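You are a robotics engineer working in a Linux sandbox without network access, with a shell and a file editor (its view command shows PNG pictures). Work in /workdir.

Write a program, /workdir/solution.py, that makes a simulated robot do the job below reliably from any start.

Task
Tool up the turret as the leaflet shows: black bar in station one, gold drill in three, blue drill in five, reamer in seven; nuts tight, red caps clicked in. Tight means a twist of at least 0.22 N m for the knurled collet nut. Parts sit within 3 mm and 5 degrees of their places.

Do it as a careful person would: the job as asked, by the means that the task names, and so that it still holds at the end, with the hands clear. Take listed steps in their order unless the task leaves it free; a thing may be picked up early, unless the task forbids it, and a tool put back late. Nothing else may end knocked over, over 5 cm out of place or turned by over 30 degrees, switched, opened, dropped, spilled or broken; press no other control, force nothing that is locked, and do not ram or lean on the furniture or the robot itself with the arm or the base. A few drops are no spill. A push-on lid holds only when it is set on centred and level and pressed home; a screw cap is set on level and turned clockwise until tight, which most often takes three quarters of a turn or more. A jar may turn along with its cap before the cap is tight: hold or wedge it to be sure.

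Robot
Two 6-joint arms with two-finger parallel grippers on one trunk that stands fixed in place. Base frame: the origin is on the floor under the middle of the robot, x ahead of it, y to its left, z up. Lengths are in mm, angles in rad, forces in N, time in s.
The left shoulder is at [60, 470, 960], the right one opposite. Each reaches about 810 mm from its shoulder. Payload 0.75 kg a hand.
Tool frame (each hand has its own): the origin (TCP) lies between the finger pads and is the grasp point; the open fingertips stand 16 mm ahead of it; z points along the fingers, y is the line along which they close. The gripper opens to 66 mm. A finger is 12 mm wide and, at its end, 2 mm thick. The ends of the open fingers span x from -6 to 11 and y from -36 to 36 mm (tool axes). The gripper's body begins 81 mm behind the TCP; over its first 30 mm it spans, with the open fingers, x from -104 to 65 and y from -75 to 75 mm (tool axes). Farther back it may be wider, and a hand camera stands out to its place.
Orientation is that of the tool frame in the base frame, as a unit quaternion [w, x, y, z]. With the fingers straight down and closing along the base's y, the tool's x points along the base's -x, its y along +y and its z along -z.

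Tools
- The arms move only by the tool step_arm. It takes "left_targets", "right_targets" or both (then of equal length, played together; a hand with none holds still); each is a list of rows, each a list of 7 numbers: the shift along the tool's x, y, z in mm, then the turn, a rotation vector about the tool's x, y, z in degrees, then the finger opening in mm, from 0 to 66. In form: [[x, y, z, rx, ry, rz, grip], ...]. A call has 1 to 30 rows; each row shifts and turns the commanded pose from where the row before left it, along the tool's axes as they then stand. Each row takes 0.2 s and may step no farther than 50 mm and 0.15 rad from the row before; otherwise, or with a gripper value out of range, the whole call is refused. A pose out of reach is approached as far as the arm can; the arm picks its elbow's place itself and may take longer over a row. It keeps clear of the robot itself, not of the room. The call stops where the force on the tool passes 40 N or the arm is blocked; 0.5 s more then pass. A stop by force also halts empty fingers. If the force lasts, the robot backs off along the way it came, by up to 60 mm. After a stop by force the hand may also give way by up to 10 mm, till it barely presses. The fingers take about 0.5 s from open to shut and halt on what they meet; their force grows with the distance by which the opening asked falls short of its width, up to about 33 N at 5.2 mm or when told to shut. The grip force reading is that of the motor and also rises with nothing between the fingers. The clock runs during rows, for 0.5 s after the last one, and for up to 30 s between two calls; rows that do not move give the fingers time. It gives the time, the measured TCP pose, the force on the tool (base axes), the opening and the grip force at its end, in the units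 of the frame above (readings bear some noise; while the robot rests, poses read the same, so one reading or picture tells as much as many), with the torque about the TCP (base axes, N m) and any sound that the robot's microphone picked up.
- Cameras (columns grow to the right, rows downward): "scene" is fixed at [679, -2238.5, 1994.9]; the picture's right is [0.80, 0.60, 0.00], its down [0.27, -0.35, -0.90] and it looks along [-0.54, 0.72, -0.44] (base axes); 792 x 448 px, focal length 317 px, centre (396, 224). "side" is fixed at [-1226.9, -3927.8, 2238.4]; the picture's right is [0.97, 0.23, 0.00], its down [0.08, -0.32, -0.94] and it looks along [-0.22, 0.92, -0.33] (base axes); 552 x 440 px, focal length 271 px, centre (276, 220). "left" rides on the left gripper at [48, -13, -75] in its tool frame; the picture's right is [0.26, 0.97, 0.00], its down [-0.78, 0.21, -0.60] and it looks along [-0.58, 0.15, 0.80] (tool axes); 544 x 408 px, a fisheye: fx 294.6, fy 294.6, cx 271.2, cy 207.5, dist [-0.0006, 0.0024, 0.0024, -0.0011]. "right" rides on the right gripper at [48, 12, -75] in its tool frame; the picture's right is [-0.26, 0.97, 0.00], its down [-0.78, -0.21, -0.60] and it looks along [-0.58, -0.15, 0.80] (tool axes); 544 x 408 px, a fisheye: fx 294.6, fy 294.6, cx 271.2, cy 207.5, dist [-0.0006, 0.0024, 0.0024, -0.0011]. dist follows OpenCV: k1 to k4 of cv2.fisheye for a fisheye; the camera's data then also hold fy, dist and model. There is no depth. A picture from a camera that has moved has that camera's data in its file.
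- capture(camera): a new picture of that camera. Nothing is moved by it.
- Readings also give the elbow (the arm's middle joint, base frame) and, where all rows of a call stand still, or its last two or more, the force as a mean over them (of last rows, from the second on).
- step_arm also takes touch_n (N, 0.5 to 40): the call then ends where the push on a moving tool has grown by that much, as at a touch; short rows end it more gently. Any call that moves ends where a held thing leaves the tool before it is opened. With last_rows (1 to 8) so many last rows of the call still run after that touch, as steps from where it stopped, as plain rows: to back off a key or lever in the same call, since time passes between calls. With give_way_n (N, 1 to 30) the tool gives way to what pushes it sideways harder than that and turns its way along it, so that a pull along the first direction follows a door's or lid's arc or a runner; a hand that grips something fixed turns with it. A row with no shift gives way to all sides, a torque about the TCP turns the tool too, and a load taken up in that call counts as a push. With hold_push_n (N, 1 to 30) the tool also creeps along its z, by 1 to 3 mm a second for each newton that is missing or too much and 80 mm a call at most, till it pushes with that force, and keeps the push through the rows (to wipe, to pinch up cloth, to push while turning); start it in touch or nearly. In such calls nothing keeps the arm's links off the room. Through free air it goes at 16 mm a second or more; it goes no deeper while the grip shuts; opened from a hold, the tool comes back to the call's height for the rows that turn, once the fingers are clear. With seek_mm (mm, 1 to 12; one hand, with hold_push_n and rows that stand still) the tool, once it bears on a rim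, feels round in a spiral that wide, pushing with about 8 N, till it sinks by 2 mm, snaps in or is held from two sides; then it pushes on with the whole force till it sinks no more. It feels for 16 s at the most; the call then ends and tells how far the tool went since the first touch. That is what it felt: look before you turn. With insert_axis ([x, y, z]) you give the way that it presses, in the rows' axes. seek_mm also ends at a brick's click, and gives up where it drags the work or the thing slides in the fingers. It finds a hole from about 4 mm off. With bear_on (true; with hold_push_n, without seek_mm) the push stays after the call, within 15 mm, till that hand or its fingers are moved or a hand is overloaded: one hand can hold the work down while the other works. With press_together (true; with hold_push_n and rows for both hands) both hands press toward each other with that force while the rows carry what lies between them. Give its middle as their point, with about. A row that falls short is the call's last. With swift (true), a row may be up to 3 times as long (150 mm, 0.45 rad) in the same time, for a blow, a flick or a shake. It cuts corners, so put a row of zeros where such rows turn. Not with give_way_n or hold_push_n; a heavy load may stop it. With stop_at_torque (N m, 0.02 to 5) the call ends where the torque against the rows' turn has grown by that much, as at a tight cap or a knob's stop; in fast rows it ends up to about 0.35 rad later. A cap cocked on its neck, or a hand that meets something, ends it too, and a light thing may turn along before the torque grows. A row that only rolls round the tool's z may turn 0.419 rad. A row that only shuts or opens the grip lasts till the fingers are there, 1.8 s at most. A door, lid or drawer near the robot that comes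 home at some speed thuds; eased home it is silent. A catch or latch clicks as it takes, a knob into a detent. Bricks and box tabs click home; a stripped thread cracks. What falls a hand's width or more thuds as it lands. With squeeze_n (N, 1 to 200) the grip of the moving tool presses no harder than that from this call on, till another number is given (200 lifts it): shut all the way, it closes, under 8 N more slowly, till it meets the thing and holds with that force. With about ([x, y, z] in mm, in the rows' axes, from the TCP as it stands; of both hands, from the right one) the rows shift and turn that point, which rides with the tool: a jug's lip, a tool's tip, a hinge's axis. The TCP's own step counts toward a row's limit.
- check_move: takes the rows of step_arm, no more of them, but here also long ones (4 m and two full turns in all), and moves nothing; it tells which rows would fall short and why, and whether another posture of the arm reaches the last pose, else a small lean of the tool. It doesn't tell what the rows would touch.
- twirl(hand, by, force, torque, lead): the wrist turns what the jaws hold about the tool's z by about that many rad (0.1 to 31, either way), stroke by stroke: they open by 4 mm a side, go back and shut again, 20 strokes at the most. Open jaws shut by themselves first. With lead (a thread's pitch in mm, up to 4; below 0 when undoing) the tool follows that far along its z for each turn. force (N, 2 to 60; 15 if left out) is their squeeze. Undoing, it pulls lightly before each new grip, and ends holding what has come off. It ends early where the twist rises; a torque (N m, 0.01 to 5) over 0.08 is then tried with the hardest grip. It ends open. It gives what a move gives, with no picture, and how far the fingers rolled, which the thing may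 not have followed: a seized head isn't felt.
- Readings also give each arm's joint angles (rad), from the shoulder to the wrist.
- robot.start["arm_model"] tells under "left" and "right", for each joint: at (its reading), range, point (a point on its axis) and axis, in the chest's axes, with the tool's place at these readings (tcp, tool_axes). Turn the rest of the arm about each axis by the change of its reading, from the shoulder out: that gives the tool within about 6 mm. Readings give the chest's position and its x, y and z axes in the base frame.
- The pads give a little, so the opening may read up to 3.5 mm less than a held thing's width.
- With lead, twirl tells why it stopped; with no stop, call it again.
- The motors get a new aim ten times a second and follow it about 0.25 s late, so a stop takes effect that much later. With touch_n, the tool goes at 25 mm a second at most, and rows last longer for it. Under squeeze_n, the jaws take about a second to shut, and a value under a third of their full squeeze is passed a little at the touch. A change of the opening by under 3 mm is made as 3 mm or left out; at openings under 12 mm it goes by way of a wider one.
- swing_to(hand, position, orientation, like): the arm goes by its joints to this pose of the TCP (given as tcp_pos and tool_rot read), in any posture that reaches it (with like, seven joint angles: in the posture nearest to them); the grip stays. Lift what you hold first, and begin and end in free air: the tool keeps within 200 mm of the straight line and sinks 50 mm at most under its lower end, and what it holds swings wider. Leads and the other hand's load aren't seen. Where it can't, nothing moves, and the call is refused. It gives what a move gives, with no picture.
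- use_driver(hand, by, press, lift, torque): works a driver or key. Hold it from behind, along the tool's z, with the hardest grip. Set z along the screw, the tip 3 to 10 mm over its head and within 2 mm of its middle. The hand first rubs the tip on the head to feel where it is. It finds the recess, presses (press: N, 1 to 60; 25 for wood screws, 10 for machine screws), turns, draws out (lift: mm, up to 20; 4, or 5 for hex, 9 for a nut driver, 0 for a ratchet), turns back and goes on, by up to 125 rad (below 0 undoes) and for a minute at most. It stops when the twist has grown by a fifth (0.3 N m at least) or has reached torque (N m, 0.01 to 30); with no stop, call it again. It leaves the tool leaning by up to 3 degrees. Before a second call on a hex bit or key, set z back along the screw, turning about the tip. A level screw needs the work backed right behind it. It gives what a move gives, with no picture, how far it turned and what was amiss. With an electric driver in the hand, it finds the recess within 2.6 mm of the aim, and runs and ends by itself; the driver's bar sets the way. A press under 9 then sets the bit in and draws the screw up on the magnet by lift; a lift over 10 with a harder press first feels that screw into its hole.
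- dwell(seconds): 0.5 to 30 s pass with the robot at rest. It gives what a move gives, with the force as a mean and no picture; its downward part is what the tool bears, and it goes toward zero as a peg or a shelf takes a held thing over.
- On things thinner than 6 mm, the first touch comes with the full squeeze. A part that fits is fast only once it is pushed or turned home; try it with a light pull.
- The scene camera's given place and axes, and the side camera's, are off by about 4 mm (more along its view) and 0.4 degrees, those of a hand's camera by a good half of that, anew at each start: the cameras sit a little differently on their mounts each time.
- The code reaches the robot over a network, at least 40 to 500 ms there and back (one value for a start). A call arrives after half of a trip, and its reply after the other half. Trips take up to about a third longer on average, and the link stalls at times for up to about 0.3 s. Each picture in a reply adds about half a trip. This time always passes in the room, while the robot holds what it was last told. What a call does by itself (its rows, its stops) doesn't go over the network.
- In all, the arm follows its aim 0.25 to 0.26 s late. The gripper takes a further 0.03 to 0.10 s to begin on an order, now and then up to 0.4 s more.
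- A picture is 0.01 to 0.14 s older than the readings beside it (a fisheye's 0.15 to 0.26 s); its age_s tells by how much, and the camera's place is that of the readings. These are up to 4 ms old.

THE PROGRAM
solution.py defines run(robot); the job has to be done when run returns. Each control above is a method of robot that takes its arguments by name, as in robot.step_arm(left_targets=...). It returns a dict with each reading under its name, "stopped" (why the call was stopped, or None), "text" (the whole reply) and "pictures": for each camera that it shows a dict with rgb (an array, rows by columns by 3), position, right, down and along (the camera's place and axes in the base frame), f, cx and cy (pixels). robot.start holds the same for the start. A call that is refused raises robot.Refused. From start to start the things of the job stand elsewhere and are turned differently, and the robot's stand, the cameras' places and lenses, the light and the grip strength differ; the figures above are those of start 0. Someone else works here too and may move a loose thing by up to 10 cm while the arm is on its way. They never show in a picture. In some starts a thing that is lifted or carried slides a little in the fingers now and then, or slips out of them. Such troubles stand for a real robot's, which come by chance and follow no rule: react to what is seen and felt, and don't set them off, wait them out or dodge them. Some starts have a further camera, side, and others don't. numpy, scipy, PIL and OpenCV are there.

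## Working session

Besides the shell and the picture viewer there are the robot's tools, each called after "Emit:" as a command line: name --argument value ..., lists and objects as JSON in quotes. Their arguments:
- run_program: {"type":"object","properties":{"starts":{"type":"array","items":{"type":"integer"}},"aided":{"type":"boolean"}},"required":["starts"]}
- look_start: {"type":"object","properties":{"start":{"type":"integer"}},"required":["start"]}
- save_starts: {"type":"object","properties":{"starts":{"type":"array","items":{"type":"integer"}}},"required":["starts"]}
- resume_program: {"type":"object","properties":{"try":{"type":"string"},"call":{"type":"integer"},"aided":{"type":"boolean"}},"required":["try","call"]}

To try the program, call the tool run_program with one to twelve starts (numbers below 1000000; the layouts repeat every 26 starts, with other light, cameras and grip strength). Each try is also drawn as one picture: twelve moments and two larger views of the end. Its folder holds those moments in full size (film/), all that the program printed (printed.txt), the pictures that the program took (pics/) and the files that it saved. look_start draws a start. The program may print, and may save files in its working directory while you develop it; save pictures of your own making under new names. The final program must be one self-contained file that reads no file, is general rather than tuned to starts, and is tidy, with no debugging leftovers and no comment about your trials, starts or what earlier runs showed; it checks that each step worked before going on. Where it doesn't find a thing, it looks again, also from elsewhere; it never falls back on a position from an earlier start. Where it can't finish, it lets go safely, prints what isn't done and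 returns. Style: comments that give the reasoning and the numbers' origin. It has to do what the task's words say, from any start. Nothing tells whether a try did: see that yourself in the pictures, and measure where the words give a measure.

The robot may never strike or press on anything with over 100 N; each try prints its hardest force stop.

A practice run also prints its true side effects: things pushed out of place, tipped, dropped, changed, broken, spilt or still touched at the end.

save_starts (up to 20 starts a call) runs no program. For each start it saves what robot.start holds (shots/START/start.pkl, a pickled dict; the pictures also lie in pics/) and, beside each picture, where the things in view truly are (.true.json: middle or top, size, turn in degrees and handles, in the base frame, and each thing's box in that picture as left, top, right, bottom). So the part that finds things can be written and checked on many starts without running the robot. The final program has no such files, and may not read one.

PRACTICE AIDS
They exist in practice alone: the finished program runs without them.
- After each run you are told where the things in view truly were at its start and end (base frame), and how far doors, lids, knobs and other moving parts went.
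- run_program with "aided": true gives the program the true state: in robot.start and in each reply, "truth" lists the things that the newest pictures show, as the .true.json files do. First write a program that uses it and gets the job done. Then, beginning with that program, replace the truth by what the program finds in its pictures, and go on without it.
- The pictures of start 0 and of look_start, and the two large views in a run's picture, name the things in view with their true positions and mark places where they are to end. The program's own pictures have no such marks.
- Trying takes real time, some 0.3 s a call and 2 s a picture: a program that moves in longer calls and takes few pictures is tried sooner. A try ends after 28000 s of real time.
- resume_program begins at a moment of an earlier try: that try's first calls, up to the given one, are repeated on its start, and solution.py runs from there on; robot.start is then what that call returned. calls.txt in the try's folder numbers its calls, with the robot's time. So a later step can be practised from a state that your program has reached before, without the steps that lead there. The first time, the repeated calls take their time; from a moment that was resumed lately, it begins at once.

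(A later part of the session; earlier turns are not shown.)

```bash
cd /workdir; cat xlog.py; cat ex14.py; cat src/d_parts.py; grep -n "^STATE\|tight\|twist" runs/041_start105/log.txt | head -40
```

```text
import pickle,time,resource
resource.setrlimit(resource.RLIMIT_DATA,(1_200_000_000,)*2)
np.set_printoptions(precision=1,suppress=True,linewidth=200)
LOGF=open('log.txt','w')
ROBOT=[None]
def log(*a): print(*a,file=LOGF,flush=True)
class Spy:
    def __init__(s,robot): s._r=robot; s.start=robot.start; s.Refused=robot.Refused; s.n=0; s.last=robot.start; s.truth=[]; s.O=None; ROBOT[0]=s; s.moves=[]
    def __getattr__(s,name):
        def f(**k):
            r=getattr(s._r,name)(**k); s.n+=1; s.last=r
            if name=='capture': s.truth=r.get('truth') or []
            if r.get('stopped') or r.get('heard'): log('      !!',s.n,r.get('stopped'),r.get('heard'))
            if s.O is None:
                d=[t for t in s.truth if t['name']=='twist drill']
                if d: d=d[0]['centre'];s.O=np.array([round((d[0]-60)/5)*5,round((d[1]+192.5)/10)*10,740.])
            return r
        return f
SAVED=[];SERVO=[]
def wrap_method(cls,name):
    def deco(fn):
        old=getattr(cls,name)
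        setattr(cls,name,lambda self,*a,**k: fn(old,self,*a,**k))
    return deco
@wrap_method(Scout,'look')
def _(old,self,hand):
    v=old(self,hand);B=self.bench.inv();R=ROBOT[0];load=self.rig.arms[hand].load
    pic=dict(R.last['pictures'][hand]);pic['jpg']=cv2.imencode('.jpg',pic.pop('rgb'),[cv2.IMWRITE_JPEG_QUALITY,96])[1]
    SAVED.append(dict(hand=hand,pic=pic,q=v.q,opening=v.opening,anchored=v.anchored,camera=P2(B@v.camera),
        mount=P2(self.calibration.mounts[hand]),bench=P2(self.bench),call=R.n,truth=R.truth,O=R.O,
        parts=[(p.kind.name,P2(B@p.pose)) for p in self.parts if p.pose],held=(load.kind.name,P2(load.grasp)) if load else None,
        other=B(v.blockers[0].points) if v.blockers else None,otherr=v.blockers[0].radii if v.blockers else None))
    v.index=len(SAVED)-1
    return v
def save_views(): pickle.dump(SAVED,open('views.pkl','wb'));pickle.dump(SERVO,open('servo.pkl','wb'))
KN={'boring holder':BORING_HOLDER,'collet holder':COLLET_HOLDER,'reducing sleeve':SLEEVE,'spring collet':COLLET,'knurled collet nut':NUT,'blanking cap':CAP,'twist drill':GOLD_DRILL,'boring bar':BLACK_BAR,'reamer':REAMER,'short spot drill':BLUE_DRILL}
KINDS={k.name:k for k in KN.values()}
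def vs_truth(sc,kind,pose):
    R=ROBOT[0]
    c=[t for t in R.truth if KN.get(t['name']) is kind]
    if not c or R.O is None: return ''
    p=sc.bench.inv()(pose(UP*kind.length/2))+R.O
    t=min(c,key=lambda t:norm(t['centre']-p));return 'T%s t%d/%d y%d'%(np.array(t['centre'])-p,t['tilt'],angle_between(pose.R[:,2],UP)/DEG+.5,t['yaw'])
@wrap_method(Rig,'follow')
def _(old,self,hand,path,*a,**k):
    arm=self.arms[hand];q0,aim,way=arm.q.copy(),arm.aim,arm.way.copy()
    try: old(self,hand,path,*a,**k)
    finally: SERVO.append(dict(hand=hand,q0=q0,aim=aim,way0=way,way=arm.way.copy(),goal=path[-1],n=len(path),q=arm.q.copy(),k=k,call=ROBOT[0].n,F=arm.force,M=arm.moment,load=arm.load and arm.load.kind.name))
@wrap_method(Scout,'confirm')
def _(old,self,part,views):
    p0=part.pose;f=Fit(part.kind,*self.at_rest(part.kind,part.pose),views,self.solids([part]),(7,4,3,2))
    log('  confirm v',[v.index for v in views],[int(v.anchored) for v in views],'a%.2f c%.2f'%(f.agrees,f.coloured),'d',f.pose.p-p0.p,vs_truth(self,part.kind,f.pose))
    old(self,part,views)
@wrap_method(Carry,'take')
def _(old,self,site,ap):
    log('TAKE',self.kind.name,self.hand,'lean %.0f h%.0f spin %.0f open %.0f cost %.1f'%(self.hold.lean/DEG,self.hold.height,ap.spin/DEG,ap.opening,ap.cost),self.scout.bench.inv()(site.pose.p),'lift',site.lift,'call',ROBOT[0].n,'t',self.rig.reply['time'])
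    old(self,site,ap)
@wrap_method(Carry,'bring_over')
def _(old,self,site,ap):
    log(' PUT',self.scout.bench.inv()(site.pose.p),'spin %.0f cost %.1f'%(ap.spin/DEG,ap.cost),'lift',site.lift,'w',self.arm.opening,'call',ROBOT[0].n)
    old(self,site,ap)
@wrap_method(Carry,'look')
def _(old,self,*a):
    g=self.part.grasp;f=old(self,*a);g2=self.part.grasp;v=self.view
    log('  look%s v%d%s'%('@' if a else '',v.index,'' if v.anchored else '(free)'),'a%.2f n%d'%(f.agrees,f.count),'dfoot',v.tool.R@(g2.p-g.p),'dax %.1f'%(angle_between(g.R[:,2],g2.R[:,2])/DEG),'corr',self.scout.for_arm(v,v.tool).p-v.tool.p,
        *(['off',(v.tool@g2).p-self.site.mouth.point] if a else []),vs_truth(self.scout,self.kind,v.tool@g2))
    SAVED[-1]['held']=(self.kind.name,P2(g2))
    return f
@wrap_method(Carry,'find_mouth')
def _(old,self,m,pt):
    p=old(self,m,pt)
    if m and m.part: log('  mouth',p-pt,'a%.2f'%self.scout.refit(m.part,[self.view],SEATED).agrees,vs_truth(self.scout,m.part.kind,m.part.pose.shifted(p-pt)))
    return p
TRACE=[None]
@wrap_method(Rig,'shift')
def _(old,self,hand,move):
    old(self,hand,move)
    if TRACE[0]: TRACE[0]()
def traced(name,ref):
    @wrap_method(Carry,name)
    def _(old,self,*a):
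        out=[]
        def f():
            m=self.foot()-ref(self,*a);out.append('%.1f,%.1f,%.1f(%.0f)'%(*m,self.arm.lead[2]))
        f();TRACE[0]=f;r=None
        try: r=old(self,*a)
        finally: TRACE[0]=None;log('   '+name,r,' '.join(out),'F',self.arm.force,'lead',self.arm.lead,'call',ROBOT[0].n)
        return r
traced('feel_down',lambda s,p,*a:p);traced('lower',lambda s,l:np.r_[(s.site.pose.p if s.site else s.foot())[:2],l]);traced('click_in',lambda s:s.site.pose.p)
@wrap_method(Job,'fit_at')
def _(old,self,step,views,*a):
    f=old(self,step,views,*a)
    if len(views)==1 or f.merit>.4: log(' AT',step,'v',[v.index for v in views],'a%.2f c%.2f n%d'%(f.agrees,f.coloured,f.count),self.scout.bench.inv()(f.pose.p)-station(step.number)*[1,1,0],'home',step.is_home(self.scout.bench,f.pose),vs_truth(self.scout,step.kind,f.pose),'t',self.rig.reply['time'])
    return f
@wrap_method(Job,'review')
def _(old,self,step,views):
    if step.part and step.ready:
        near=views_of(step.part.middle,views,self.scout.solids([step.part]));f=near and self.scout.refit(step.part,near,SEATED)
        if f: REV.append('%s%d %.2f/%d'%(step.kind.name[:3],step.number,f.merit,f.count))
    old(self,step,views)
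    if step is self.steps[-1]: log('REVIEW',' '.join(REV));REV.clear()
REV=[]
@wrap_method(Job,'take_stock')
def _(old,self):
    old(self);log('STOCK missing',[k.name for k in self.scout.missing()],'odd',[(p.kind.name,self.scout.bench.inv()(p.middle).round(),round(angle_between(p.pose.R[:,2],UP)/DEG)) for p in self.loose if angle_between(p.pose.R[:,2],UP)>3*DEG],'call',ROBOT[0].n)
@wrap_method(Job,'set_aside')
def _(old,self,part,*a):
    log('ASIDE',part.kind.name);r=old(self,part,*a);log('ASIDE',r);return r
_print=print
def print(*a,**k):
    if 'file' in k: return _print(*a,**k)
    _print(*a,**k);log('PRINT',*a,'call',ROBOT[0].n)
@wrap_method(Spanner,'arrive')
def _(old,self):
    log('SPANNER',self.hand,self.part.kind.name,'lean %.0f spin %.0f'%(self.hold.lean/DEG,self.spin/DEG),'call',ROBOT[0].n);old(self)
    log('   ',vs_truth(self.scout,self.part.kind,self.part.pose),'w',self.rig.arms[self.hand].opening)
SP={}
@wrap_method(Spanner,'swing')
def _(old,self,a,b,*r,**k):
    old(self,a,b,*r,**k);SP[self.hand]=self;arm=self.rig.arms[self.hand]
    if arm.grip==0:
        o=self.rig.arms[OTHER[self.hand]];tw=(o.moment+cross((self.rig.tool(o.hand).p-self.part.pose.p)/1000,o.force))[2]
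        log('   swing %.0f>%.0f'%(a/DEG,b/DEG),'got %.1f'%(wrap(heading(self.rig.tool(self.hand).R[:,1])-heading(self.tool(b).R[:,1]))/DEG),self.rig.tool(self.hand)(self.hold.pad)-self.tool(b)(self.hold.pad),'F',arm.force,'tw %.2f'%self.twist(),*(['other %.2f'%tw,o.force] if o.grip==0 else []))
def dump_state(job,tag):
    R=ROBOT[0];pickle.dump(dict(get_state(job),O=R.O),open(f'state_{tag}.pkl','wb'));log('STATE',tag,'call',R.n,'t',job.rig.reply['time'])
def load_state(job,path):
    st=pickle.load(open(path,'rb'));set_state(job,st);ROBOT[0].O=st['O']
COUNT=[0]
@wrap_method(Job,'do')
def _(old,self,step):
    dump_state(self,str(COUNT[0]));COUNT[0]+=1;log('DO',step,step.number,'f',step.failures);old(self,step)
@wrap_method(Carry,'drag')
def _(old,self,other,end):
    B=self.scout.bench.inv();log('DRAG',other.kind.name,B(other.pose.p),B(end),'call',ROBOT[0].n);old(self,other,end);log('DRAGGED',B(other.pose.p))
_run=run
def run(robot):
    global MOST_FAILURES
    MOST_FAILURES=5
    try: _run(Spy(robot))
    finally: save_views()


# ---------------------------------------------------------------------------------- the parts
class Kind:
    """A turned part. Its own frame has the origin at the foot and z along the axis.

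    sections lists, from the foot up, each one's top, its radius at the bottom and at the top.
    grips are the heights to hold it at, best first; coloured is the stretch that has its colour.
    """

    def __init__(self, name, colour, sections, bore, grips, coloured=None):
        self.name, self.colour, self.bore, self.grips = name, colour, bore, grips
        tops = [top for top, _, _ in sections]
        self.sections = [(low, *section) for low, section in zip([0.0] + tops, sections)]
        self.length = tops[-1]
        self.coloured = coloured or (0.0, self.length)
        self.radius = max(r for _, _, r in sections)
        self.stands = self.length < 10 * self.radius_at(0)  # what is more slender needs a hole to stand in

    def radius_at(self, z):
        low, top, first, last = next((s for s in self.sections if z <= s[1]), self.sections[-1])
        return first + (last - first) * (z - low) / (top - low)

    def rods(self, pose):
        return [Rod(self.name, pose(UP * low), pose.R[:, 2], top - low, max(first, last))
                for low, top, first, last in self.sections]

    @cached_property
    def balls(self):
        out = []
        for low, top, first, last in self.sections:
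            size = min(6.0, (top - low) / 2)
            ring = max(first, last) - size
            for z in np.linspace(low + size, top - size, math.ceil((top - low) / (1.6 * size))):
                out += [(*(ring * flat(a))[:2], z, size)
                        for a in np.linspace(0, 2 * math.pi, 1 + round(4.5 * ring / size), endpoint=False)]
        return np.array(out)

    @cached_property
    def core(self):
        """Points that lie inside the outline from any side."""
        return np.array([UP * z + 0.55 * self.radius_at(z) * flat(1.7 * k)
                         for k, z in enumerate(np.linspace(self.coloured[0] + 3, self.coloured[1] - 3, 40))])

    def lying_axis(self, towards):
        """The axis of the part as it lies on its side, with its top end towards that heading."""
        slants = np.arange(50, 111) * DEG
        heights = [self.resting(about_y(a)[:, 2], np.zeros(3))(UP * self.balance)[2] for a in slants]
        return about_z(towards) @ about_y(slants[np.argmin(heights)])[:, 2]

    @cached_property
    def balance(self):
        """The height of its centre of mass."""
        return np.average([(low + top) / 2 for low, top, _, _ in self.sections],
                          weights=[(top - low) * (first + last) ** 2 for low, top, first, last in self.sections])

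    def lowest(self, pose):
        """The part's lowest point; on end, the middle of its lower face."""
        axis = pose.R[:, 2]
        down = unit(axis * axis[2] - UP) * (abs(axis[2]) < 0.9999)
        return min((pose.p + z * axis + r * down for low, top, first, last in self.sections
                    for z, r in ((low, first), (top, last))), key=lambda point: point[2])

    def resting(self, axis, place):
        """The pose with this axis that has the middle over the place and the lowest point on its level."""
        pose = Pose(place - axis * self.length / 2, along(axis))
        return pose.shifted(UP * (place[2] - self.lowest(pose)[2]))

    def edges(self, pose, eye, spacing=2.0):
        """The rims and the outline as they show from the eye, in the base frame."""
        eye = pose.inv()(eye)
        found = []
        for i, (low, top, first, last) in enumerate(self.sections):
            below = self.sections[i - 1][3] if i else 0.0
            above = self.sections[i + 1][2:] if i + 1 < len(self.sections) else (0.0, 0.0)
            # A rim shows where the part steps in, or where a chamfer begins.
            for z, r, next_r in ((low, first, below), (top, last, min(above))):
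                if r > next_r + 1:
                    found.append(Edges.circle(UP * z, r, round(2 * math.pi * r / spacing)))
            # Where the line of sight grazes the section, be it a cylinder or a cone.
            grazing = (first + (last - first) * (eye[2] - low) / (top - low)) / (norm(eye[:2]) + 1e-9)
            if abs(grazing) < 0.95 and top - low > 3:
                for side in (-1, 1):
                    out = flat(heading(eye) + side * math.acos(grazing))
                    found.append(Edges.line(first * out + UP * (low + 1), last * out + UP * (top - 1), spacing))
        if self.bore and eye[2] > self.length:
            found.append(Edges.circle(UP * self.length, self.bore, round(2 * math.pi * self.bore / spacing), 1))
        edges = Edges.joined(found)
        body = [Rod(self.name, UP * low, UP, top - low, min(first, last)) for low, top, first, last in self.sections]
        on_bore = edges.side.any(1)
        return edges[on_bore | ~hidden(body, eye, edges.points, -0.15)].moved(pose)


# Measured from close pictures; the diameters also by shutting the fingers on them.
SHANK = 36.5
BORING_HOLDER = Kind("boring holder", "black", [(SHANK, 9.75, 9.75), (70, 22.8, 22.8)], 9.9, [54, 67, 19, 8], (SHANK, 70))
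COLLET_HOLDER = Kind("collet holder", "steel", [(SHANK, 9.75, 9.75), (53.8, 23, 23), (75.5, 15.9, 15.9)], 12.9, [65, 48, 74, 19, 8])
SLEEVE = Kind("reducing sleeve", "brass", [(29, 9.5, 9.5), (39, 15, 15)], 6.2, [38.5, 34, 42])
COLLET = Kind("spring collet", "steel", [(28, 9.3, 12), (36.3, 12, 12), (38, 12, 10.7)], 6.2, [36, 39.5])
NUT = Kind("collet nut", "black", [(25.8, 21, 21)], 8.9, [15, 23])
CAP = Kind("red cap", "red", [(14.5, 9.0, 9.4), (26, 15.2, 15.2), (27.6, 15.2, 13.5)], 0, [25.5, 20.5, 29])
GOLD_DRILL = Kind("gold drill", "brass", [(108.5, 6, 6), (112, 6, 0.5)], 0, [52, 74, 100])
BLACK_BAR = Kind("black bar", "black", [(98, 6, 6)], 0, [52, 70, 85])
REAMER = Kind("reamer", "steel", [(102, 6, 6)], 0, [52, 74, 95])
BLUE_DRILL = Kind("blue drill", "blue", [(74.5, 6, 6), (80, 6, 0.5)], 0, [52, 68])
TOOLS = [GOLD_DRILL, BLACK_BAR, REAMER, BLUE_DRILL]
KIT = 4 * [CAP] + 2 * [COLLET_HOLDER, COLLET, NUT, BORING_HOLDER, SLEEVE] + TOOLS
NUT_FOOT, TOOL_FOOT = 66.5, 50.5  # their heights on a collet holder, with the nut turned down


def chuck_of(tool):
    """A collet holder with its collet, tool and nut, which the nut makes one piece."""
    nut = (NUT_FOOT, NUT_FOOT + NUT.length)
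    sections = [section[1:] for section in COLLET_HOLDER.sections[:2]] + [(nut[0], 15.9, 15.9), (nut[1], NUT.radius, NUT.radius)]
    sections += [(TOOL_FOOT + top, first, last) for _, top, first, last in tool.sections]
    return Kind(f"chuck with the {tool.name}", "black", sections, 0, [NUT_FOOT + 14], nut)


class Part:
    def __init__(self, kind, pose):
        self.kind = kind
        self.pose = pose  # None while it is held or lost
        self.grasp = None  # its pose in the frame of the tool that holds it
        self.step = None  # the step of the job that it has been fitted in

    @property
    def middle(self):
        return self.pose(UP * self.kind.length / 2)

    def solids(self, pose=None):
        return self.kind.rods(pose or self.pose)
3:STATE 0 call 57 t 105.9
15:STATE 1 call 94 t 179.4
27:STATE 2 call 129 t 231.0
39:STATE 3 call 166 t 286.8
51:STATE 4 call 206 t 336.4
61:STATE 5 call 247 t 390.4
71:STATE 6 call 289 t 451.1
82:STATE 7 call 325 t 498.8
93:STATE 8 call 363 t 549.2
104:STATE 9 call 407 t 609.1
118:STATE 10 call 472 t 687.6
142:STATE 11 call 576 t 916.4
177:STATE 12 call 635 t 1000.1
179:STATE 13 call 635 t 1000.1
209:STATE 14 call 757 t 1303.4
238:STATE 15 call 810 t 1382.2
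240:STATE 16 call 810 t 1382.2
250:STATE 17 call 855 t 1451.0
260:STATE 18 call 895 t 1500.9
271:STATE 19 call 931 t 1552.6
282:STATE 20 call 972 t 1608.2
293:STATE 21 call 1013 t 1666.1
```

```bash
cd /workdir; cat src/i_plan.py
```

```text
# ---------------------------------------------------------------------------- choosing a grasp
BACK_OFF = 42.0  # from this far back along the fingers the hand has the part in view and is clear
LEG_COST = 7.0  # what setting a part down on the way and taking it anew counts against a plan


class Hold:
    """A way to hold a part: the hand, its lean against the part's axis and the height gripped.

    pad is the point of the tool that is put on the axis, 6 mm short of the fingertips as a rule.
    cost is what speaks against the hold wherever it is used.
    """

    def __init__(self, hand, lean, height, depth=10.0, cost=0.0):
        self.hand, self.lean, self.height, self.cost = hand, lean, height, cost
        self.pad = np.array([3.5, 0.0, depth])
        self.key = (hand, round(lean, 3), round(height, 1), round(depth, 1))

    @staticmethod
    def of(hand, grasp):
        """The hold that a part has with this pose in the tool."""
        axis = grasp.R[:, 2]
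        height = (np.array([3.5, 0.0, 10.0]) - grasp.p) @ axis
        hold = Hold(hand, math.atan2(-axis[0], -axis[2]), height)
        hold.pad = grasp(UP * height)
        return hold

    def suits(self, kind):
        """Whether the pads lie on the part, and the rest of the hand is clear of it."""
        origin = Pose(np.zeros(3))
        # Beyond the part's end, only pads that point down its side get hold of it.
        if self.height > kind.length - 1.5 and abs(self.lean) > (55 if self.height > kind.length else 95) * DEG:
            return False
        own = placed(hand_balls(self.hand, grip_width(kind, self.height) + 2), self.tool(origin, 0.0))
        return clearance(own, kind.rods(origin)) > -1.5

    def tool(self, pose, spin):
        """The tool's pose on a part, coming at it from the side that spin gives."""
        R = aimed(spin, self.lean)
        return pose @ Pose(UP * self.height - R @ self.pad, R)


class Mouth:
    """A narrow place on a part's way down: where its foot is then, and the part, if any, that forms it."""

    def __init__(self, point, part=None, guides=True):
        self.point, self.part = point, part
        self.guides = guides  # whether it leads the part on to its seat


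def lift_to_clear(kind, pose, solids):
    """How far the part has to go up to be well clear of all round it; the arm sags by up to 10 mm."""
    balls = placed(kind.balls, pose)
    return 12.0 + next((up for up in range(10, 130, 5) if clearance(balls + [0, 0, up, 0], solids, 9.0) >= 9.0), 130)


class Site:
    """A place where a part rests or is to rest, and the mouth, if any, that it has to pass to get there."""

    def __init__(self, kind, pose, solids, mouth=None, limit=math.inf):
        # A turned part looks the same from all sides. With its x axis in the upright plane, the
        # spins 0 and pi are those at which the fingers close level.
        self.pose = Pose(pose.p, along(pose.R[:, 2]))
        self.kind, self.solids, self.mouth = kind, solids, mouth
        self.limit = limit  # the most that a hold and the way to come at the site with it may cost
        self.options = {}

    @cached_property
    def lift(self):
        return lift_to_clear(self.kind, self.pose, self.solids)

    def nearby(self, reach):
        return [solid for solid in self.solids if norm(solid.centre - self.pose.p) < solid.reach + reach]


def backed_off(tool, distance=BACK_OFF):
    return tool.shifted(-distance * tool.R[:, 2])


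def grip_width(kind, height):
    """The widest that the part is under pads at that height."""
    return 2 * max(kind.radius_at(z) for z in np.clip(height + np.array([-3, 0, 3]), 0, kind.length))


def jaw_rooms(kind, height):
    """Openings for coming at a part: with 8 mm to spare on each side, or less where it is crowded."""
    return [min(OPEN, grip_width(kind, height) + spare) for spare in (16, 8, 5)]


def strain(q):
    """What speaks against a posture: a straight elbow or wrist, and joints near their ends."""
    return (max(0.0, 0.9 - q[2]) * 8 + max(0.0, 0.75 - q[2]) * 22 + max(0.0, 0.6 - q[4]) * 10 + 0.8 * abs(q[3])
            + max(0.0, 0.25 - joint_room(q)) * 10)


def ill_repute(rig, hold, site):
    """What speaks against a hold where one much like it has gone wrong."""
    return 5.0 * sum(norm(place - site.pose.p) < 8 and other.hand == hold.hand and abs(other.height - hold.height) < 3
                     and abs(other.lean - hold.lean) < 15 * DEG for place, other in rig.setbacks)


class Approach:
    """How a hand comes at a site: from which side, and with the jaws how far open."""

    def __init__(self, cost, spin, opening):
        self.cost, self.spin, self.opening = cost, spin, opening


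def postures_for(rig, hand, poses):
    """The postures for poses that follow each other, or None if the arm cannot take them all."""
    postures = []
    for pose in poses:
        q = rig.calibration.joints(hand, pose)
        if not usable(hand, q) or (postures and np.abs(q - postures[0]).max() > 0.9):
            return None
        postures.append(q)
    return postures


def best_approach(rig, hold, site):
    """The best way to come at a site with this hold, or None."""
    if hold.key in site.options:
        return site.options[hold.key]
    hand, reachable = hold.hand, []
    outward = unit(site.pose.p - SHOULDER[hand])
    for spin in np.arange(0, 360, 10 if abs(site.pose.R[2, 2]) > 0.8 else 5) * DEG:
        tool = hold.tool(site.pose, spin)
        if tool.R[2, 2] > 0.05 or abs(tool.R[2, 1]) > 0.55 or tool.R[:, 2] @ outward < -0.55:
            continue
        poses = [tool, tool.shifted(UP * site.lift), backed_off(tool)]
        postures = postures_for(rig, hand, poses)
        if postures:
            reachable.append((max(strain(q) for q in postures) + 4 * abs(tool.R[2, 1]), spin, poses, postures))
    best, limit, solids = None, site.limit - hold.cost, site.nearby(330)
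    for effort, spin, (tool, lifted, back), postures in sorted(reachable, key=lambda option: option[0]):
        for rank, opening in enumerate(jaw_rooms(site.kind, hold.height)):
            cost, own = effort + 4 * rank + ill_repute(rig, hold, site), hand_balls(hand, opening)
            if cost >= limit or clearance(placed(own, tool), solids, 1.0) < 0.5:
                continue
            # The fingertips end just over what the part stands on; the room to the sides is what counts.
            swept = [tool.shifted(6 * UP), backed_off(tool, BACK_OFF / 2), back, tool.shifted(UP * site.lift / 2), lifted]
            arm = link_balls(links(hand, postures[0])[1])
            gap = clearance(np.vstack([placed(own, pose) for pose in swept] + [arm]), solids, 7.0)
            cost += 2.5 * (7.0 - gap)
            if gap > 1.0 and cost < limit:
                best, limit = Approach(cost, spin, opening), cost
    site.options[hold.key] = best
    return best


class Leg:
    """One carry: a hold that suits both the site it starts from and the one it ends at."""

    def __init__(self, cost, hold, source, target, taking):
        self.cost, self.hold, self.source, self.target, self.taking = cost, hold, source, target, taking


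@lru_cache(maxsize=None)
def holds_of(kind):
    """All holds, best first.

    At a lean of about 30 degrees the camera sees both the part's foot and the hole under it. The
    grip by the very tips is for thin things that lie flat.
    """
    holds = [Hold(hand, lean * DEG, height, depth, abs(lean - 30) * 3 * DEG + 4 * (lean < 10) + 2 * rank + 5 * (depth > 10))
             for lean in range(-150, 151, 10) for rank, height in enumerate(kind.grips) for hand in HANDS
             for depth in ((10.0, 13.2) if kind in TOOLS and not rank else (10.0,))]
    return sorted((hold for hold in holds if hold.suits(kind)), key=lambda hold: hold.cost)


def best_leg(rig, source, target, limit=math.inf):
    """The best single carry between two sites that costs less than the limit, or None."""
    best = None
    for hold in holds_of(source.kind):
        if hold.cost >= limit:
            break
        # The site that has been asked about more often has the answer at hand.
        first, second = sorted((source, target), key=lambda site: -len(site.options))
        one = best_approach(rig, hold, first)
        two = one and hold.cost + one.cost < limit and best_approach(rig, hold, second)
        if two and hold.cost + one.cost + two.cost < limit:
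            limit = hold.cost + one.cost + two.cost
            best = Leg(limit, hold, source, target, source.options[hold.key])
    return best


def free_places(bench, solids, room, lying):
    """Level places with that much room round them, well apart, those nearest to both arms first."""
    points = bench(ground_grid(np.arange(-180, 200, 10.0), np.arange(-540, 541, 10.0))).reshape(-1, 3)
    level = level_under(points, bench)
    points[:, 2] += level
    ring = np.array([flat(a) for a in np.arange(8) * math.pi / 4])
    good = (level_under(points[:, None] + 24 * ring, bench) == level[:, None]).all(1) & (level < (1 if lying else 50))
    for _, _, holes, radius in RACKS.values():
        for hole in holes:
            good &= np.linalg.norm((points - bench([*hole, 0]))[:, :2], axis=1) > radius + 22
    for solid in solids:
        for height in (12.0, 45.0):
            under = isinstance(solid, Prism) and solid.name in ("table", *RACKS)
            good &= (solid.distance(points + UP * height) > room) | (under and solid.high <= level)
    points, places = points[good], []
    while len(points):
        farthest = np.max([np.linalg.norm(points - shoulder, axis=1) for shoulder in SHOULDER.values()], 0)
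        places.append(points[farthest.argmin()])
        points = points[np.linalg.norm(points - places[-1], axis=1) > 75]
    return places


def standing_rests(kind, bench, solids, slots):
    """Sites where the part can be stood on the way; a slender one needs a slot (mouth and depth) for that."""
    if not kind.stands:
        sites = [Site(kind, Pose(mouth.point - UP * depth), solids, mouth) for mouth, depth in slots]
        return [site for site in sites if clearance(np.array([[*(site.mouth.point + 12 * UP), 1]]), solids) > 1]
    return [Site(kind, Pose(place), solids) for place in free_places(bench, solids, kind.radius + 20, False)[:10]]


def lying_rests(kind, bench, solids):
    return [Site(kind, kind.resting(kind.lying_axis(a * DEG), place), solids)
            for place in free_places(bench, solids, kind.length / 2 + 22, True)[:9] for a in range(0, 360, 30)]


def taking_cost(rig, site):
    """What speaks against the best way to take a part from the site."""
    least = math.inf
    for hold in holds_of(site.kind):
        approach = hold.cost < least and best_approach(rig, hold, site)
        least = min(least, hold.cost + approach.cost) if approach else least
    return least


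def first_leg(rig, source, target, slots, limit=math.inf):
    """The cost of the best way from source to target, and its first carry; or None.

    Where no one hold suits both sites, the part is set down on the way: upright to change hands,
    lying to be turned round or over.
    """
    kind, bench = source.kind, rig.calibration.bench
    leg = best_leg(rig, source, target, limit)
    best = leg and (leg.cost, leg)

    def bound():
        return best[0] if best else limit

    if bound() < LEG_COST + 2 or taking_cost(rig, source) > bound():
        return best
    standing = standing_rests(kind, bench, source.solids, slots)
    onward = {site: best_leg(rig, site, target, bound() - LEG_COST) for site in standing}
    for site in standing:
        leg = onward[site] and best_leg(rig, source, site, bound() - LEG_COST - onward[site].cost)
        if leg:
            best = leg.cost + LEG_COST + onward[site].cost, leg
    if bound() < 25 or angle_between(source.pose.R[:, 2], UP) < 30 * DEG:
        return best
    standing = sorted((site for site in standing if onward[site]), key=lambda site: onward[site].cost)[:3]
    for site in lying_rests(kind, bench, source.solids):
        leg = best_leg(rig, source, site, bound() - LEG_COST - 2)
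        for end, rest in [(target, 0.0)] + [(via, LEG_COST + onward[via].cost) for via in standing] if leg else []:
            second = best_leg(rig, site, end, bound() - LEG_COST - leg.cost - rest)
            if second:
                best = leg.cost + LEG_COST + second.cost + rest, leg
    return best


DIP = 18.0  # how deep a tool goes into the bore of a part that it drags


def best_drag(rig, leg, source, limit):
    """The best place that a straight drag can bring the part to; None if taking it there costs more than the limit.

    The leg brings the tool from its slot into the part; afterwards the tool will be back there.
    """
    kind, pose, hand, best = source.kind, source.pose, leg.hold.hand, None
    later = source.solids + leg.source.kind.rods(leg.source.pose)
    tool = leg.hold.tool(leg.target.pose, leg.target.options[leg.hold.key].spin)
    balls = np.vstack([placed(hand_balls(hand, 12), tool), placed(kind.balls, pose.shifted(8 * UP))])
    room = clearance(balls, source.solids, 7.0) - 1
    for towards in np.arange(24) * 15 * DEG:
        for way in range(10, 161, 10):
            shift = way * flat(towards)
            if (way / 100 > limit or clearance(balls + [*shift, 0], source.solids, room) < room
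                    or not usable(hand, rig.calibration.joints(hand, tool.shifted(shift)))):
                break
            cost = math.inf if way % 30 else way / 100 + taking_cost(rig, Site(kind, pose.shifted(shift), later))
            if cost < limit:
                limit, best = cost, pose.p + shift
    return best
```

```bash
cd /workdir; sed -n 104,240p runs/041_start105/log.txt | cut -c1-200
```

```text
STATE 9 call 407 t 609.1
DO the gold drill of station 3 3 f 0
TAKE gold drill right lean 30 h52 spin 280 open 28 cost 0.5 [  59.1 -193.2    4.7] lift 52.0 call 407 t 609.1
  confirm v [71, 72] [1, 1] a0.48 c1.00 d [1.9 0.2 0.2] T[-0.6  0.5  0.2] t0/1 y-90
  look v73 a0.57 n99 dfoot [ 0.9 -0.9 -0. ] dax 1.8 corr [ 0.1 -0.2 -0. ] T[-0.9  0.8 -0.1] t0/1 y-90
 PUT [ -0.2 -82.7  77.3] spin 40 cost 0.1 lift 62.0 w 10.9 call 423
  look v74 a0.67 n101 dfoot [-0.5 -0.3  0.2] dax 1.0 corr [-0.1  0.2 -0.1] T[-2.7 -1.3 -1. ] t1/1 y-16
  mouth [0.  0.3 0. ] a0.60 T[ 1.   0.5 -1.4] t0/1 y-24
   feel_down False -1.0,0.3,19.6(0) 0.1,0.4,14.4(0) -0.7,-0.4,10.0(-0) -0.3,0.8,6.2(0) -0.4,0.7,4.2(-0) -0.6,0.5,1.5(0) -0.4,0.9,-1.0(0) 0.5,1.9,-0.8(-3) 0.9,2.6,-1.0(-5) 1.6,3.1,-1.1(-7) 1.5,3.2,-1.1
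  look v75 a0.66 n101 dfoot [0.5 0.8 0.1] dax 1.0 corr [ 0.1 -0.1  0. ] T[-2.6 -1.4 -0.5] t4/2 y-16
  mouth [-0.  -0.1  0.1] a0.59 T[ 0.  -0.1 -1.4] t0/1 y-25
   feel_down True 0.5,4.8,27.8(0) 0.4,3.3,22.4(0) -0.7,2.6,17.4(0) -1.3,2.4,12.4(-0) -1.4,2.5,8.5(-0) -1.8,1.6,5.7(-0) -1.3,1.0,2.5(1) -0.6,1.5,-0.2(0) 1.2,-0.2,-1.7(-1) 1.2,-0.6,-4.6(0) F [1.6 1.2 3.
   lower None 1.6,-0.5,32.7(0) 1.9,-0.5,22.6(0) 1.5,-0.4,13.0(-0) 1.9,-0.2,4.8(-2) 2.0,-0.2,0.6(-1) 2.5,0.1,-0.9(-1) 3.0,1.0,-0.8(-5) 4.1,2.0,-0.6(-8) F [-1.6 -2.7 10.5] lead [-1.6 -1.6 -7.6] call 467
 AT the gold drill of station 3 v [76] a0.48 c1.00 n94 [ 0.4  0.2 76.9] home True T[-0.1 -0.5 -0.9] t0/0 y-15 t 687.6
STATE 10 call 472 t 687.6
DO the collet nut of station 7 7 f 0
TAKE collet nut left lean 20 h15 spin 310 open 58 cost 0.1 [ 90.9 390.8  -0.2] lift 22.0 call 472 t 687.6
  confirm v [77, 78] [1, 1] a0.75 c1.00 d [ 0.3  0.3 -0.5] T[-0.2 -0.1  0.8] t0/0 y-13
  look v79(free) a0.68 n105 dfoot [-0.3  0.1  0.1] dax 0.9 corr [ 0.  0. -0.] T[-0.2 -0.4  1.1] t0/1 y-13
 PUT [ 0.7 82.4 97.9] spin 320 cost 0.0 lift 102.0 w 41.3 call 486
  look v80 a0.72 n105 dfoot [ 0.4 -0.2 -0.4] dax 1.2 corr [0.  0.3 0.1] T[-1.2  0.2  0.4] t1/1 y169
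  mouth [ 0.2  0.5 -0. ] a0.54 T[-0.8  0.   0.1] t0/0 y-128
   feel_down True -0.1,-0.2,17.8(0) 0.6,-0.8,13.1(-0) -0.3,0.2,8.6(0) 0.2,-0.3,5.2(0) -0.2,-0.1,3.0(-0) -0.1,-0.1,0.9(-0) -0.5,0.4,-2.3(1) -0.1,0.0,-5.0(0) F [-0.1 -0.7  2.4] lead [0. 0. 0.] call 498
  look v81 a0.68 n90 dfoot [-0.1  0.   0.1] dax 0.1 corr [-0.   0.5  0.1] T[-0.6  1.2  1. ] t0/1 y169
  mouth [-0.1 -0.3 -0.3] a0.56 T[-0.5  0.7  0.4] t0/0 y-128
   feel_down True 1.1,0.7,21.5(0) 0.4,0.5,16.5(-0) 0.8,0.4,11.2(0) 1.1,0.1,7.7(-0) -0.5,-0.0,3.9(1) 0.3,-0.4,2.2(-1) 0.1,-0.1,0.1(-0) F [ 0.8 -0.8  3. ] lead [0. 0. 0.] call 508
   lower None 0.0,-0.4,-0.2(0) 0.3,-0.5,-0.4(-3) 0.7,-1.1,-0.7(-5) F [-1.7  1.  10.8] lead [-0.7  0.6 -5.5] call 510
 AT the collet nut of station 7 v [82] a0.71 c1.00 n136 [ 1.  -0.8 97.2] home True T[-0.9  0.7  0.9] t0/1 y169 t 750.0
SPANNER left collet nut lean 0 spin 410 call 515
    T[-0.9  0.7  0.9] t0/1 y169 w 41.3
   swing 410>170 got 0.3 [-1.   0.  -1.6] F [ 7.9 -8.6  0.8] tw 0.18
   swing 410>170 got 0.4 [-1.6  0.  -1.9] F [ 7.  -7.6  3.2] tw 0.15
   swing 410>170 got 0.1 [-2.2  0.2 -3.1] F [ 6.5 -5.3  0.9] tw 0.16
   swing 410>170 got -0.1 [-1.2 -0.  -3.9] F [ 7.8 -8.9  0.1] tw 0.17
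   swing 410>170 got 0.2 [-0.8  0.3 -5.4] F [ 5.  -7.6 -0.2] tw 0.17
   swing 410>170 got 0.5 [-0.9  0.  -6.1] F [-1.5  0.2  0.2] tw 0.12
   swing 410>170 got 0.1 [-1.8  0.4 -5.8] F [ 3.3 -6.  -0.3] tw 0.18
 AT the collet nut of station 7 v [84, 85] a0.58 c0.92 n266 [ 0.8 -0.2 91.9] home True T[-0.6  0.1  0.2] t0/1 y-70 t 916.4
STATE 11 call 576 t 916.4
DO the chuck with the reamer for station 7 7 f 0
SPANNER left collet holder lean 60 spin 240 call 576
    T[-0.3  0.2  0.8] t0/0 y19 w 45.4
SPANNER right collet nut lean 40 spin 70 call 584
    T[-0.6  0.6  0.2] t0/0 y-69 w 40.6
   swing 70>67 got 0.2 [0.8 0.3 0.2] F [12.4 12.9 -1. ] tw 0.28 other -0.13 [3.2 0.4 4.5]
   swing 67>64 got 0.2 [0.9 0.3 0.2] F [11.7 13.9 -2.4] tw 0.30 other -0.17 [2.8 0.4 4.1]
   swing 64>61 got 0.2 [1.  0.2 0.1] F [ 8.9 10.3 -2.7] tw 0.31 other -0.26 [3.3 0.4 3. ]
   swing 61>58 got 0.2 [ 0.7  0.3 -0.1] F [11.4 13.7 -1.9] tw 0.33 other -0.21 [2.4 0.4 3.5]
   swing 58>55 got 0.3 [ 0.7  0.4 -0. ] F [ 6.9  7.5 -3.9] tw 0.38 other -0.35 [1.7 0.4 4. ]
   swing 55>52 got 0.3 [0.8 0.5 0.1] F [ -9.1 -16.9   2.1] tw 0.63 other -0.49 [3.1 0.6 4.2]
   swing 52>49 got 0.6 [0.9 1.  0.1] F [ -9.1 -18.4   1.9] tw 0.58 other -0.46 [2.9 0.9 3.9]
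   swing 49>46 got 0.9 [1.  1.  0.1] F [ -7.7 -16.3   2.4] tw 0.67 other -0.54 [2.5 1.8 3.4]
   swing 46>43 got 0.8 [1.2 1.2 0.1] F [ -7.4 -17.9   2.5] tw 0.80 other -0.63 [2.  0.3 3.1]
   swing 70>67 got 0.5 [ 0.7  0.5 -0.2] F [13.8 16.8 -4.4] tw 0.67 other -0.47 [ 2.  -0.4  2.9]
   swing 67>64 got 0.9 [ 0.5 -0.4 -0.5] F [12.5 14.6 -3.6] tw 0.70 other -0.59 [3.2 1.4 3. ]
   swing 64>61 got 0.5 [ 0.6 -0.1 -0.5] F [14.6 18.5 -5.6] tw 0.53 other -0.51 [ 1.8 -0.4  3.8]
   swing 61>58 got 0.3 [ 0.6 -0.3 -0.4] F [13.3 18.2 -4.2] tw 0.52 other -0.45 [ 1.4 -0.5  3.4]
   swing 58>55 got 0.4 [ 0.2 -0.2 -0.4] F [ 6.6  7.5 -6.3] tw 0.44 other -0.40 [1.1 0.5 3.8]
   swing 55>52 got -0.2 [ 0.3 -0.1 -0.2] F [-2.  -4.2  2.1] tw 0.30 other -0.38 [2.4 0.6 3.1]
   swing 52>49 got -0.1 [ 0.1 -1.  -0.1] F [-4.3 -8.5  1. ] tw 0.17 other -0.28 [2.8 1.3 3.3]
   swing 49>46 got -0.1 [ 0.5 -0.4  0.1] F [ -7.3 -15.6   1.6] tw 0.45 other -0.31 [1.8 0.9 4.1]
   swing 46>43 got 0.6 [ 0.5 -0.3  0.1] F [ -8.1 -15.6   1.9] tw 0.73 other -0.46 [1.8 0.5 3.4]
   swing 43>40 got 1.1 [ 0.4 -0.2  0.2] F [ -9.9 -18.    1.6] tw 0.88 other -0.79 [ 2.5 -1.3  3.7]
   swing 70>67 got 1.1 [ 0.1 -0.4 -1.3] F [14.5 14.8 -0.2] tw 0.77 other -0.44 [-0.7  1.1  3.7]
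   swing 67>64 got 0.8 [ 0.4  0.2 -1.2] F [15.6 18.3  0.2] tw 0.39 other -0.23 [-1.2  0.6  4.2]
   swing 64>61 got 1.0 [ 0.1 -0.4 -1.3] F [13.  15.1 -0.2] tw 0.76 other -0.42 [-1.   0.4  3.7]
   swing 61>58 got 0.7 [ 0.1 -0.4 -1.1] F [15.2 17.9 -0.4] tw 0.58 other -0.31 [-0.3 -0.4  2.9]
   swing 58>55 got 0.7 [-0.1 -0.6 -1.2] F [2.4 0.9 0.2] tw 0.48 other -0.34 [-0.2  0.5  3.5]
   swing 55>52 got 0.4 [-0.5 -1.1 -1. ] F [-10.6 -17.8  -0.3] tw 0.45 other -0.32 [0.4 0.3 3.3]
   swing 52>49 got -0.0 [-0.4 -1.  -1. ] F [-10.5 -17.7   0.3] tw 0.25 other -0.21 [-0.4  0.4  3.9]
   swing 49>46 got 0.4 [-0.2 -1.  -1.2] F [ -7.4 -14.5   0.6] tw 0.26 other -0.22 [0.4 0.5 3.5]
   swing 46>43 got 0.1 [-1.1 -1.5 -1.2] F [-10.6 -19.3   2.6] tw 0.42 other -0.23 [0.6 0.2 3.8]
   swing 43>40 got 0.7 [-0.7 -0.9 -1.2] F [-10.1 -18.1   0.5] tw 0.79 other -0.47 [-0.3  0.4  3.8]
STATE 12 call 635 t 1000.1
DO the chuck with the reamer for station 7 7 f 0
STATE 13 call 635 t 1000.1
DO the collet nut of station 3 3 f 0
TAKE collet nut left lean 40 h15 spin 240 open 58 cost 0.4 [-148.9  276.6   -0.2] lift 22.0 call 635 t 1000.1
  confirm v [88, 89] [1, 0] a0.75 c1.00 d [ 0.1  0.1 -0. ] T[-0.1  0.3  0.3] t0/0 y178
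  look v90(free) a0.73 n107 dfoot [0.1 1.1 0.6] dax 0.5 corr [ 0. -0.  0.] T[-0.8 -0.3  0.1] t0/0 y179
 PUT [  0.4 -83.4  98.4] spin 330 cost 0.4 lift 112.0 w 40.3 call 650
  look v91 a0.77 n107 dfoot [-0.  -0.1 -0.1] dax 0.1 corr [ 0.1 -0.  -0.1] T[-1.3  0.3 -0.3] t0/0 y73
  mouth [ 0.5 -0.7  0. ] a0.38 T[-0.6  0.2 -0.9] t0/0 y-15
   feel_down True -0.1,0.7,20.5(0) 0.6,-0.1,16.1(-1) 0.8,-0.4,11.7(-1) 0.4,0.7,7.6(0) 0.5,0.4,4.7(0) 0.8,0.1,1.6(1) 1.2,-0.3,0.1(-1) 1.0,0.3,-2.6(0) 1.0,-0.0,-3.8(-1) 0.4,0.9,-7.3(-0) F [ 1.5 -1.5  2.
  look v92 a0.73 n93 dfoot [ 0.1  0.  -0. ] dax 0.1 corr [ 0.2  0.1 -0.2] T[-0.8  0.6 -0.4] t0/0 y73
  mouth [ 0.2 -0.2 -0.4] a0.48 T[-0.3 -0.3 -0.5] t0/0 y-15
   feel_down True 0.2,-0.0,20.4(0) 0.3,-1.2,16.5(-1) -0.3,-0.6,11.8(-0) -1.0,-0.3,5.8(2) -0.7,-0.5,3.9(-1) -0.4,-0.3,1.6(-0) 0.2,-0.3,0.4(-1) F [0.2 0.  4.1] lead [-0.4  0.1 -1.3] call 673
   lower None 0.4,-0.5,0.1(-1) 0.6,-0.6,0.0(-4) 0.9,-0.9,-0.1(-7) F [-2.9  4.2  9.5] lead [-0.8  0.4 -7.1] call 675
 AT the collet nut of station 3 v [93] a0.70 c1.00 n136 [ 1.  -0.7 97.6] home True T[-1.1  0.8  0.5] t0/0 y73 t 1069.8
SPANNER right collet nut lean 30 spin 120 call 681
    T[-1.1  0.8  0.5] t0/0 y73 w 40.3
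   swing 120>0 got -0.2 [ 0.6 -0.7 -1.1] F [-4.5 -9.3  2.2] tw 0.18
   swing 120>0 got 0.0 [-0.2 -0.3 -0.6] F [ -7.4 -10.1   2.3] tw 0.18
   swing 120>0 got 0.0 [ 1.4 -0.8 -2.7] F [-5.3 -9.1  0.2] tw 0.14
   swing 120>0 got 0.1 [ 0.8 -0.2 -1.4] F [ -6.1 -10.5   2.5] tw 0.20
   swing 120>0 got -0.3 [ 1.2 -0.6 -2.4] F [ -8.4 -10.9   1.9] tw 0.17
   swing 120>0 got 0.3 [ 0.8 -0.7 -2.8] F [-6.9 -9.5  2.4] tw 0.18
   swing 120>0 got 0.0 [ 0.2 -0.7 -2.4] F [-5.5 -7.3  3.2] tw 0.18
   swing 120>0 got 0.4 [-0.7 -0.9 -5.6] F [-5.  -7.9  1. ] tw 0.27
   swing 120>0 got -0.0 [ 0.3 -0.6 -5. ] F [ -6.7 -10.   -0.2] tw 0.16
   swing 120>0 got -0.4 [ 1.2 -0.4 -5. ] F [ -7.5 -11.1   0.9] tw 0.18
   swing 120>0 got 0.0 [ 0.8 -0.2 -5. ] F [ -7.9 -11.6   2.1] tw 0.14
   swing 120>0 got -0.1 [-1.2 -0.8 -7. ] F [ -5.7 -10.2   2.4] tw 0.16
   swing 120>0 got 0.3 [ 0.7 -0.7 -4.6] F [-6.8 -8.9  2.4] tw 0.25
 AT the collet nut of station 3 v [95, 96] a0.65 c1.00 n274 [ 0.4 -0.1 91.8] home True T[-0.8 -0.   0.3] t0/2 y-45 t 1303.4
STATE 14 call 757 t 1303.4
DO the chuck with the gold drill for station 3 3 f 0
SPANNER right collet holder lean 70 spin 100 call 757
    T[-0.5 -0.2  0.4] t0/0 y-109 w 45.1
SPANNER left collet nut lean 30 spin 320 call 764
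    T[-0.4  0.3 -0.3] t0/0 y-46 w 41.0
   swing 320>317 got 0.6 [-0.2 -0.3 -1.2] F [  7.9 -14.2  -2.2] tw 0.26 other -0.24 [-2.4 -2.8  3.7]
   swing 317>314 got 0.6 [ 0.  -0.2 -1.2] F [  8.9 -16.4  -2. ] tw 0.32 other -0.11 [-2.9 -3.1  3.1]
   swing 314>311 got 0.6 [-0.  -0.1 -1.2] F [  9.  -15.5  -3.8] tw 0.29 other -0.24 [-2.9 -2.7  3.5]
   swing 311>308 got 0.5 [-0.1 -0.2 -1.4] F [ 11.7 -16.7  -2.9] tw 0.33 other -0.30 [-3.1 -3.7  3.1]
   swing 308>305 got 0.6 [-0.2 -0.2 -1.4] F [ 4.  -5.6 -5.4] tw 0.45 other -0.33 [-3.1 -2.5  2.5]
   swing 305>302 got 0.8 [-0.3  0.1 -1.5] F [-9.6  8.7 -0.7] tw 0.49 other -0.34 [-3.3 -2.6  2.9]
   swing 302>299 got 1.1 [-0.1  0.3 -1.3] F [-10.7  11.5   0.9] tw 0.58 other -0.45 [-3.5 -2.6  3.5]
   swing 299>296 got 1.1 [-0.5  0.7 -1.2] F [-12.8  13.3   0.1] tw 0.60 other -0.42 [-3.8 -3.2  3.4]
   swing 296>293 got 0.9 [-0.3 -0.2 -1.2] F [-13.5  13.6   1. ] tw 0.52 other -0.43 [-3.4 -2.4  3.4]
   swing 293>290 got 0.9 [-0.4  0.1 -1.2] F [-12.8  12.9   0.3] tw 0.49 other -0.38 [-2.1 -2.3  2.8]
   swing 320>317 got 0.3 [ 0.6 -0.6 -1.1] F [ 11.5 -17.7  -0.6] tw 0.28 other -0.17 [-1.9 -1.9  2.8]
   swing 317>314 got 0.1 [ 0.  -0.2 -1.2] F [  8.3 -13.8  -1.5] tw 0.21 other -0.29 [-3.5 -2.6  2.4]
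   swing 314>311 got 0.0 [-0.5  0.2 -1. ] F [ 11.  -16.3   0.1] tw 0.33 other -0.19 [-2.9 -2.3  3.8]
   swing 311>308 got 0.7 [-0.6  0.6 -0.9] F [ 10.5 -16.8  -0.5] tw 0.47 other -0.38 [-3.7 -3.5  2.8]
   swing 308>305 got 1.0 [-0.7  0.7 -1.3] F [  5.7 -12.   -0.1] tw 0.61 other -0.52 [-2.1 -1.3  2.1]
   swing 305>302 got 1.2 [-0.9  1.  -1.4] F [-9.9  9.3  0.8] tw 0.77 other -0.56 [-2.2 -2.5  3.2]
   swing 320>317 got 0.4 [ 1.1 -1.2  1.5] F [ 10.9 -18.2  -3.4] tw 0.48 other -0.32 [-2.2 -1.2  2.9]
   swing 317>314 got 0.3 [ 0.6 -0.9  1.3] F [  5.8 -10.8  -4.4] tw 0.35 other -0.31 [-2.  -2.2  3.4]
   swing 314>311 got 0.3 [ 0.6 -1.2  1.3] F [ 11.4 -17.   -3.7] tw 0.30 other -0.25 [-2.  -1.3  2.8]
   swing 311>308 got 0.0 [ 0.6 -1.2  1.1] F [  9.2 -14.6  -2.6] tw 0.16 other -0.20 [-2.7 -1.2  2.6]
   swing 308>305 got 0.3 [ 0.7 -1.4  1.4] F [ 11.1 -16.5  -4. ] tw 0.52 other -0.38 [-2.  -2.2  3.5]
   swing 305>302 got 0.9 [ 0.9 -1.4  1.4] F [-10.1  10.5   0.3] tw 0.68 other -0.52 [-2.3 -2.2  3. ]
   swing 302>299 got 1.1 [ 1.4 -2.   1.5] F [-8.2  7.9  0.8] tw 0.93 other -0.63 [-3.  -1.1  3. ]
STATE 15 call 810 t 1382.2
DO the chuck with the gold drill for station 3 3 f 0
STATE 16 call 810 t 1382.2
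```

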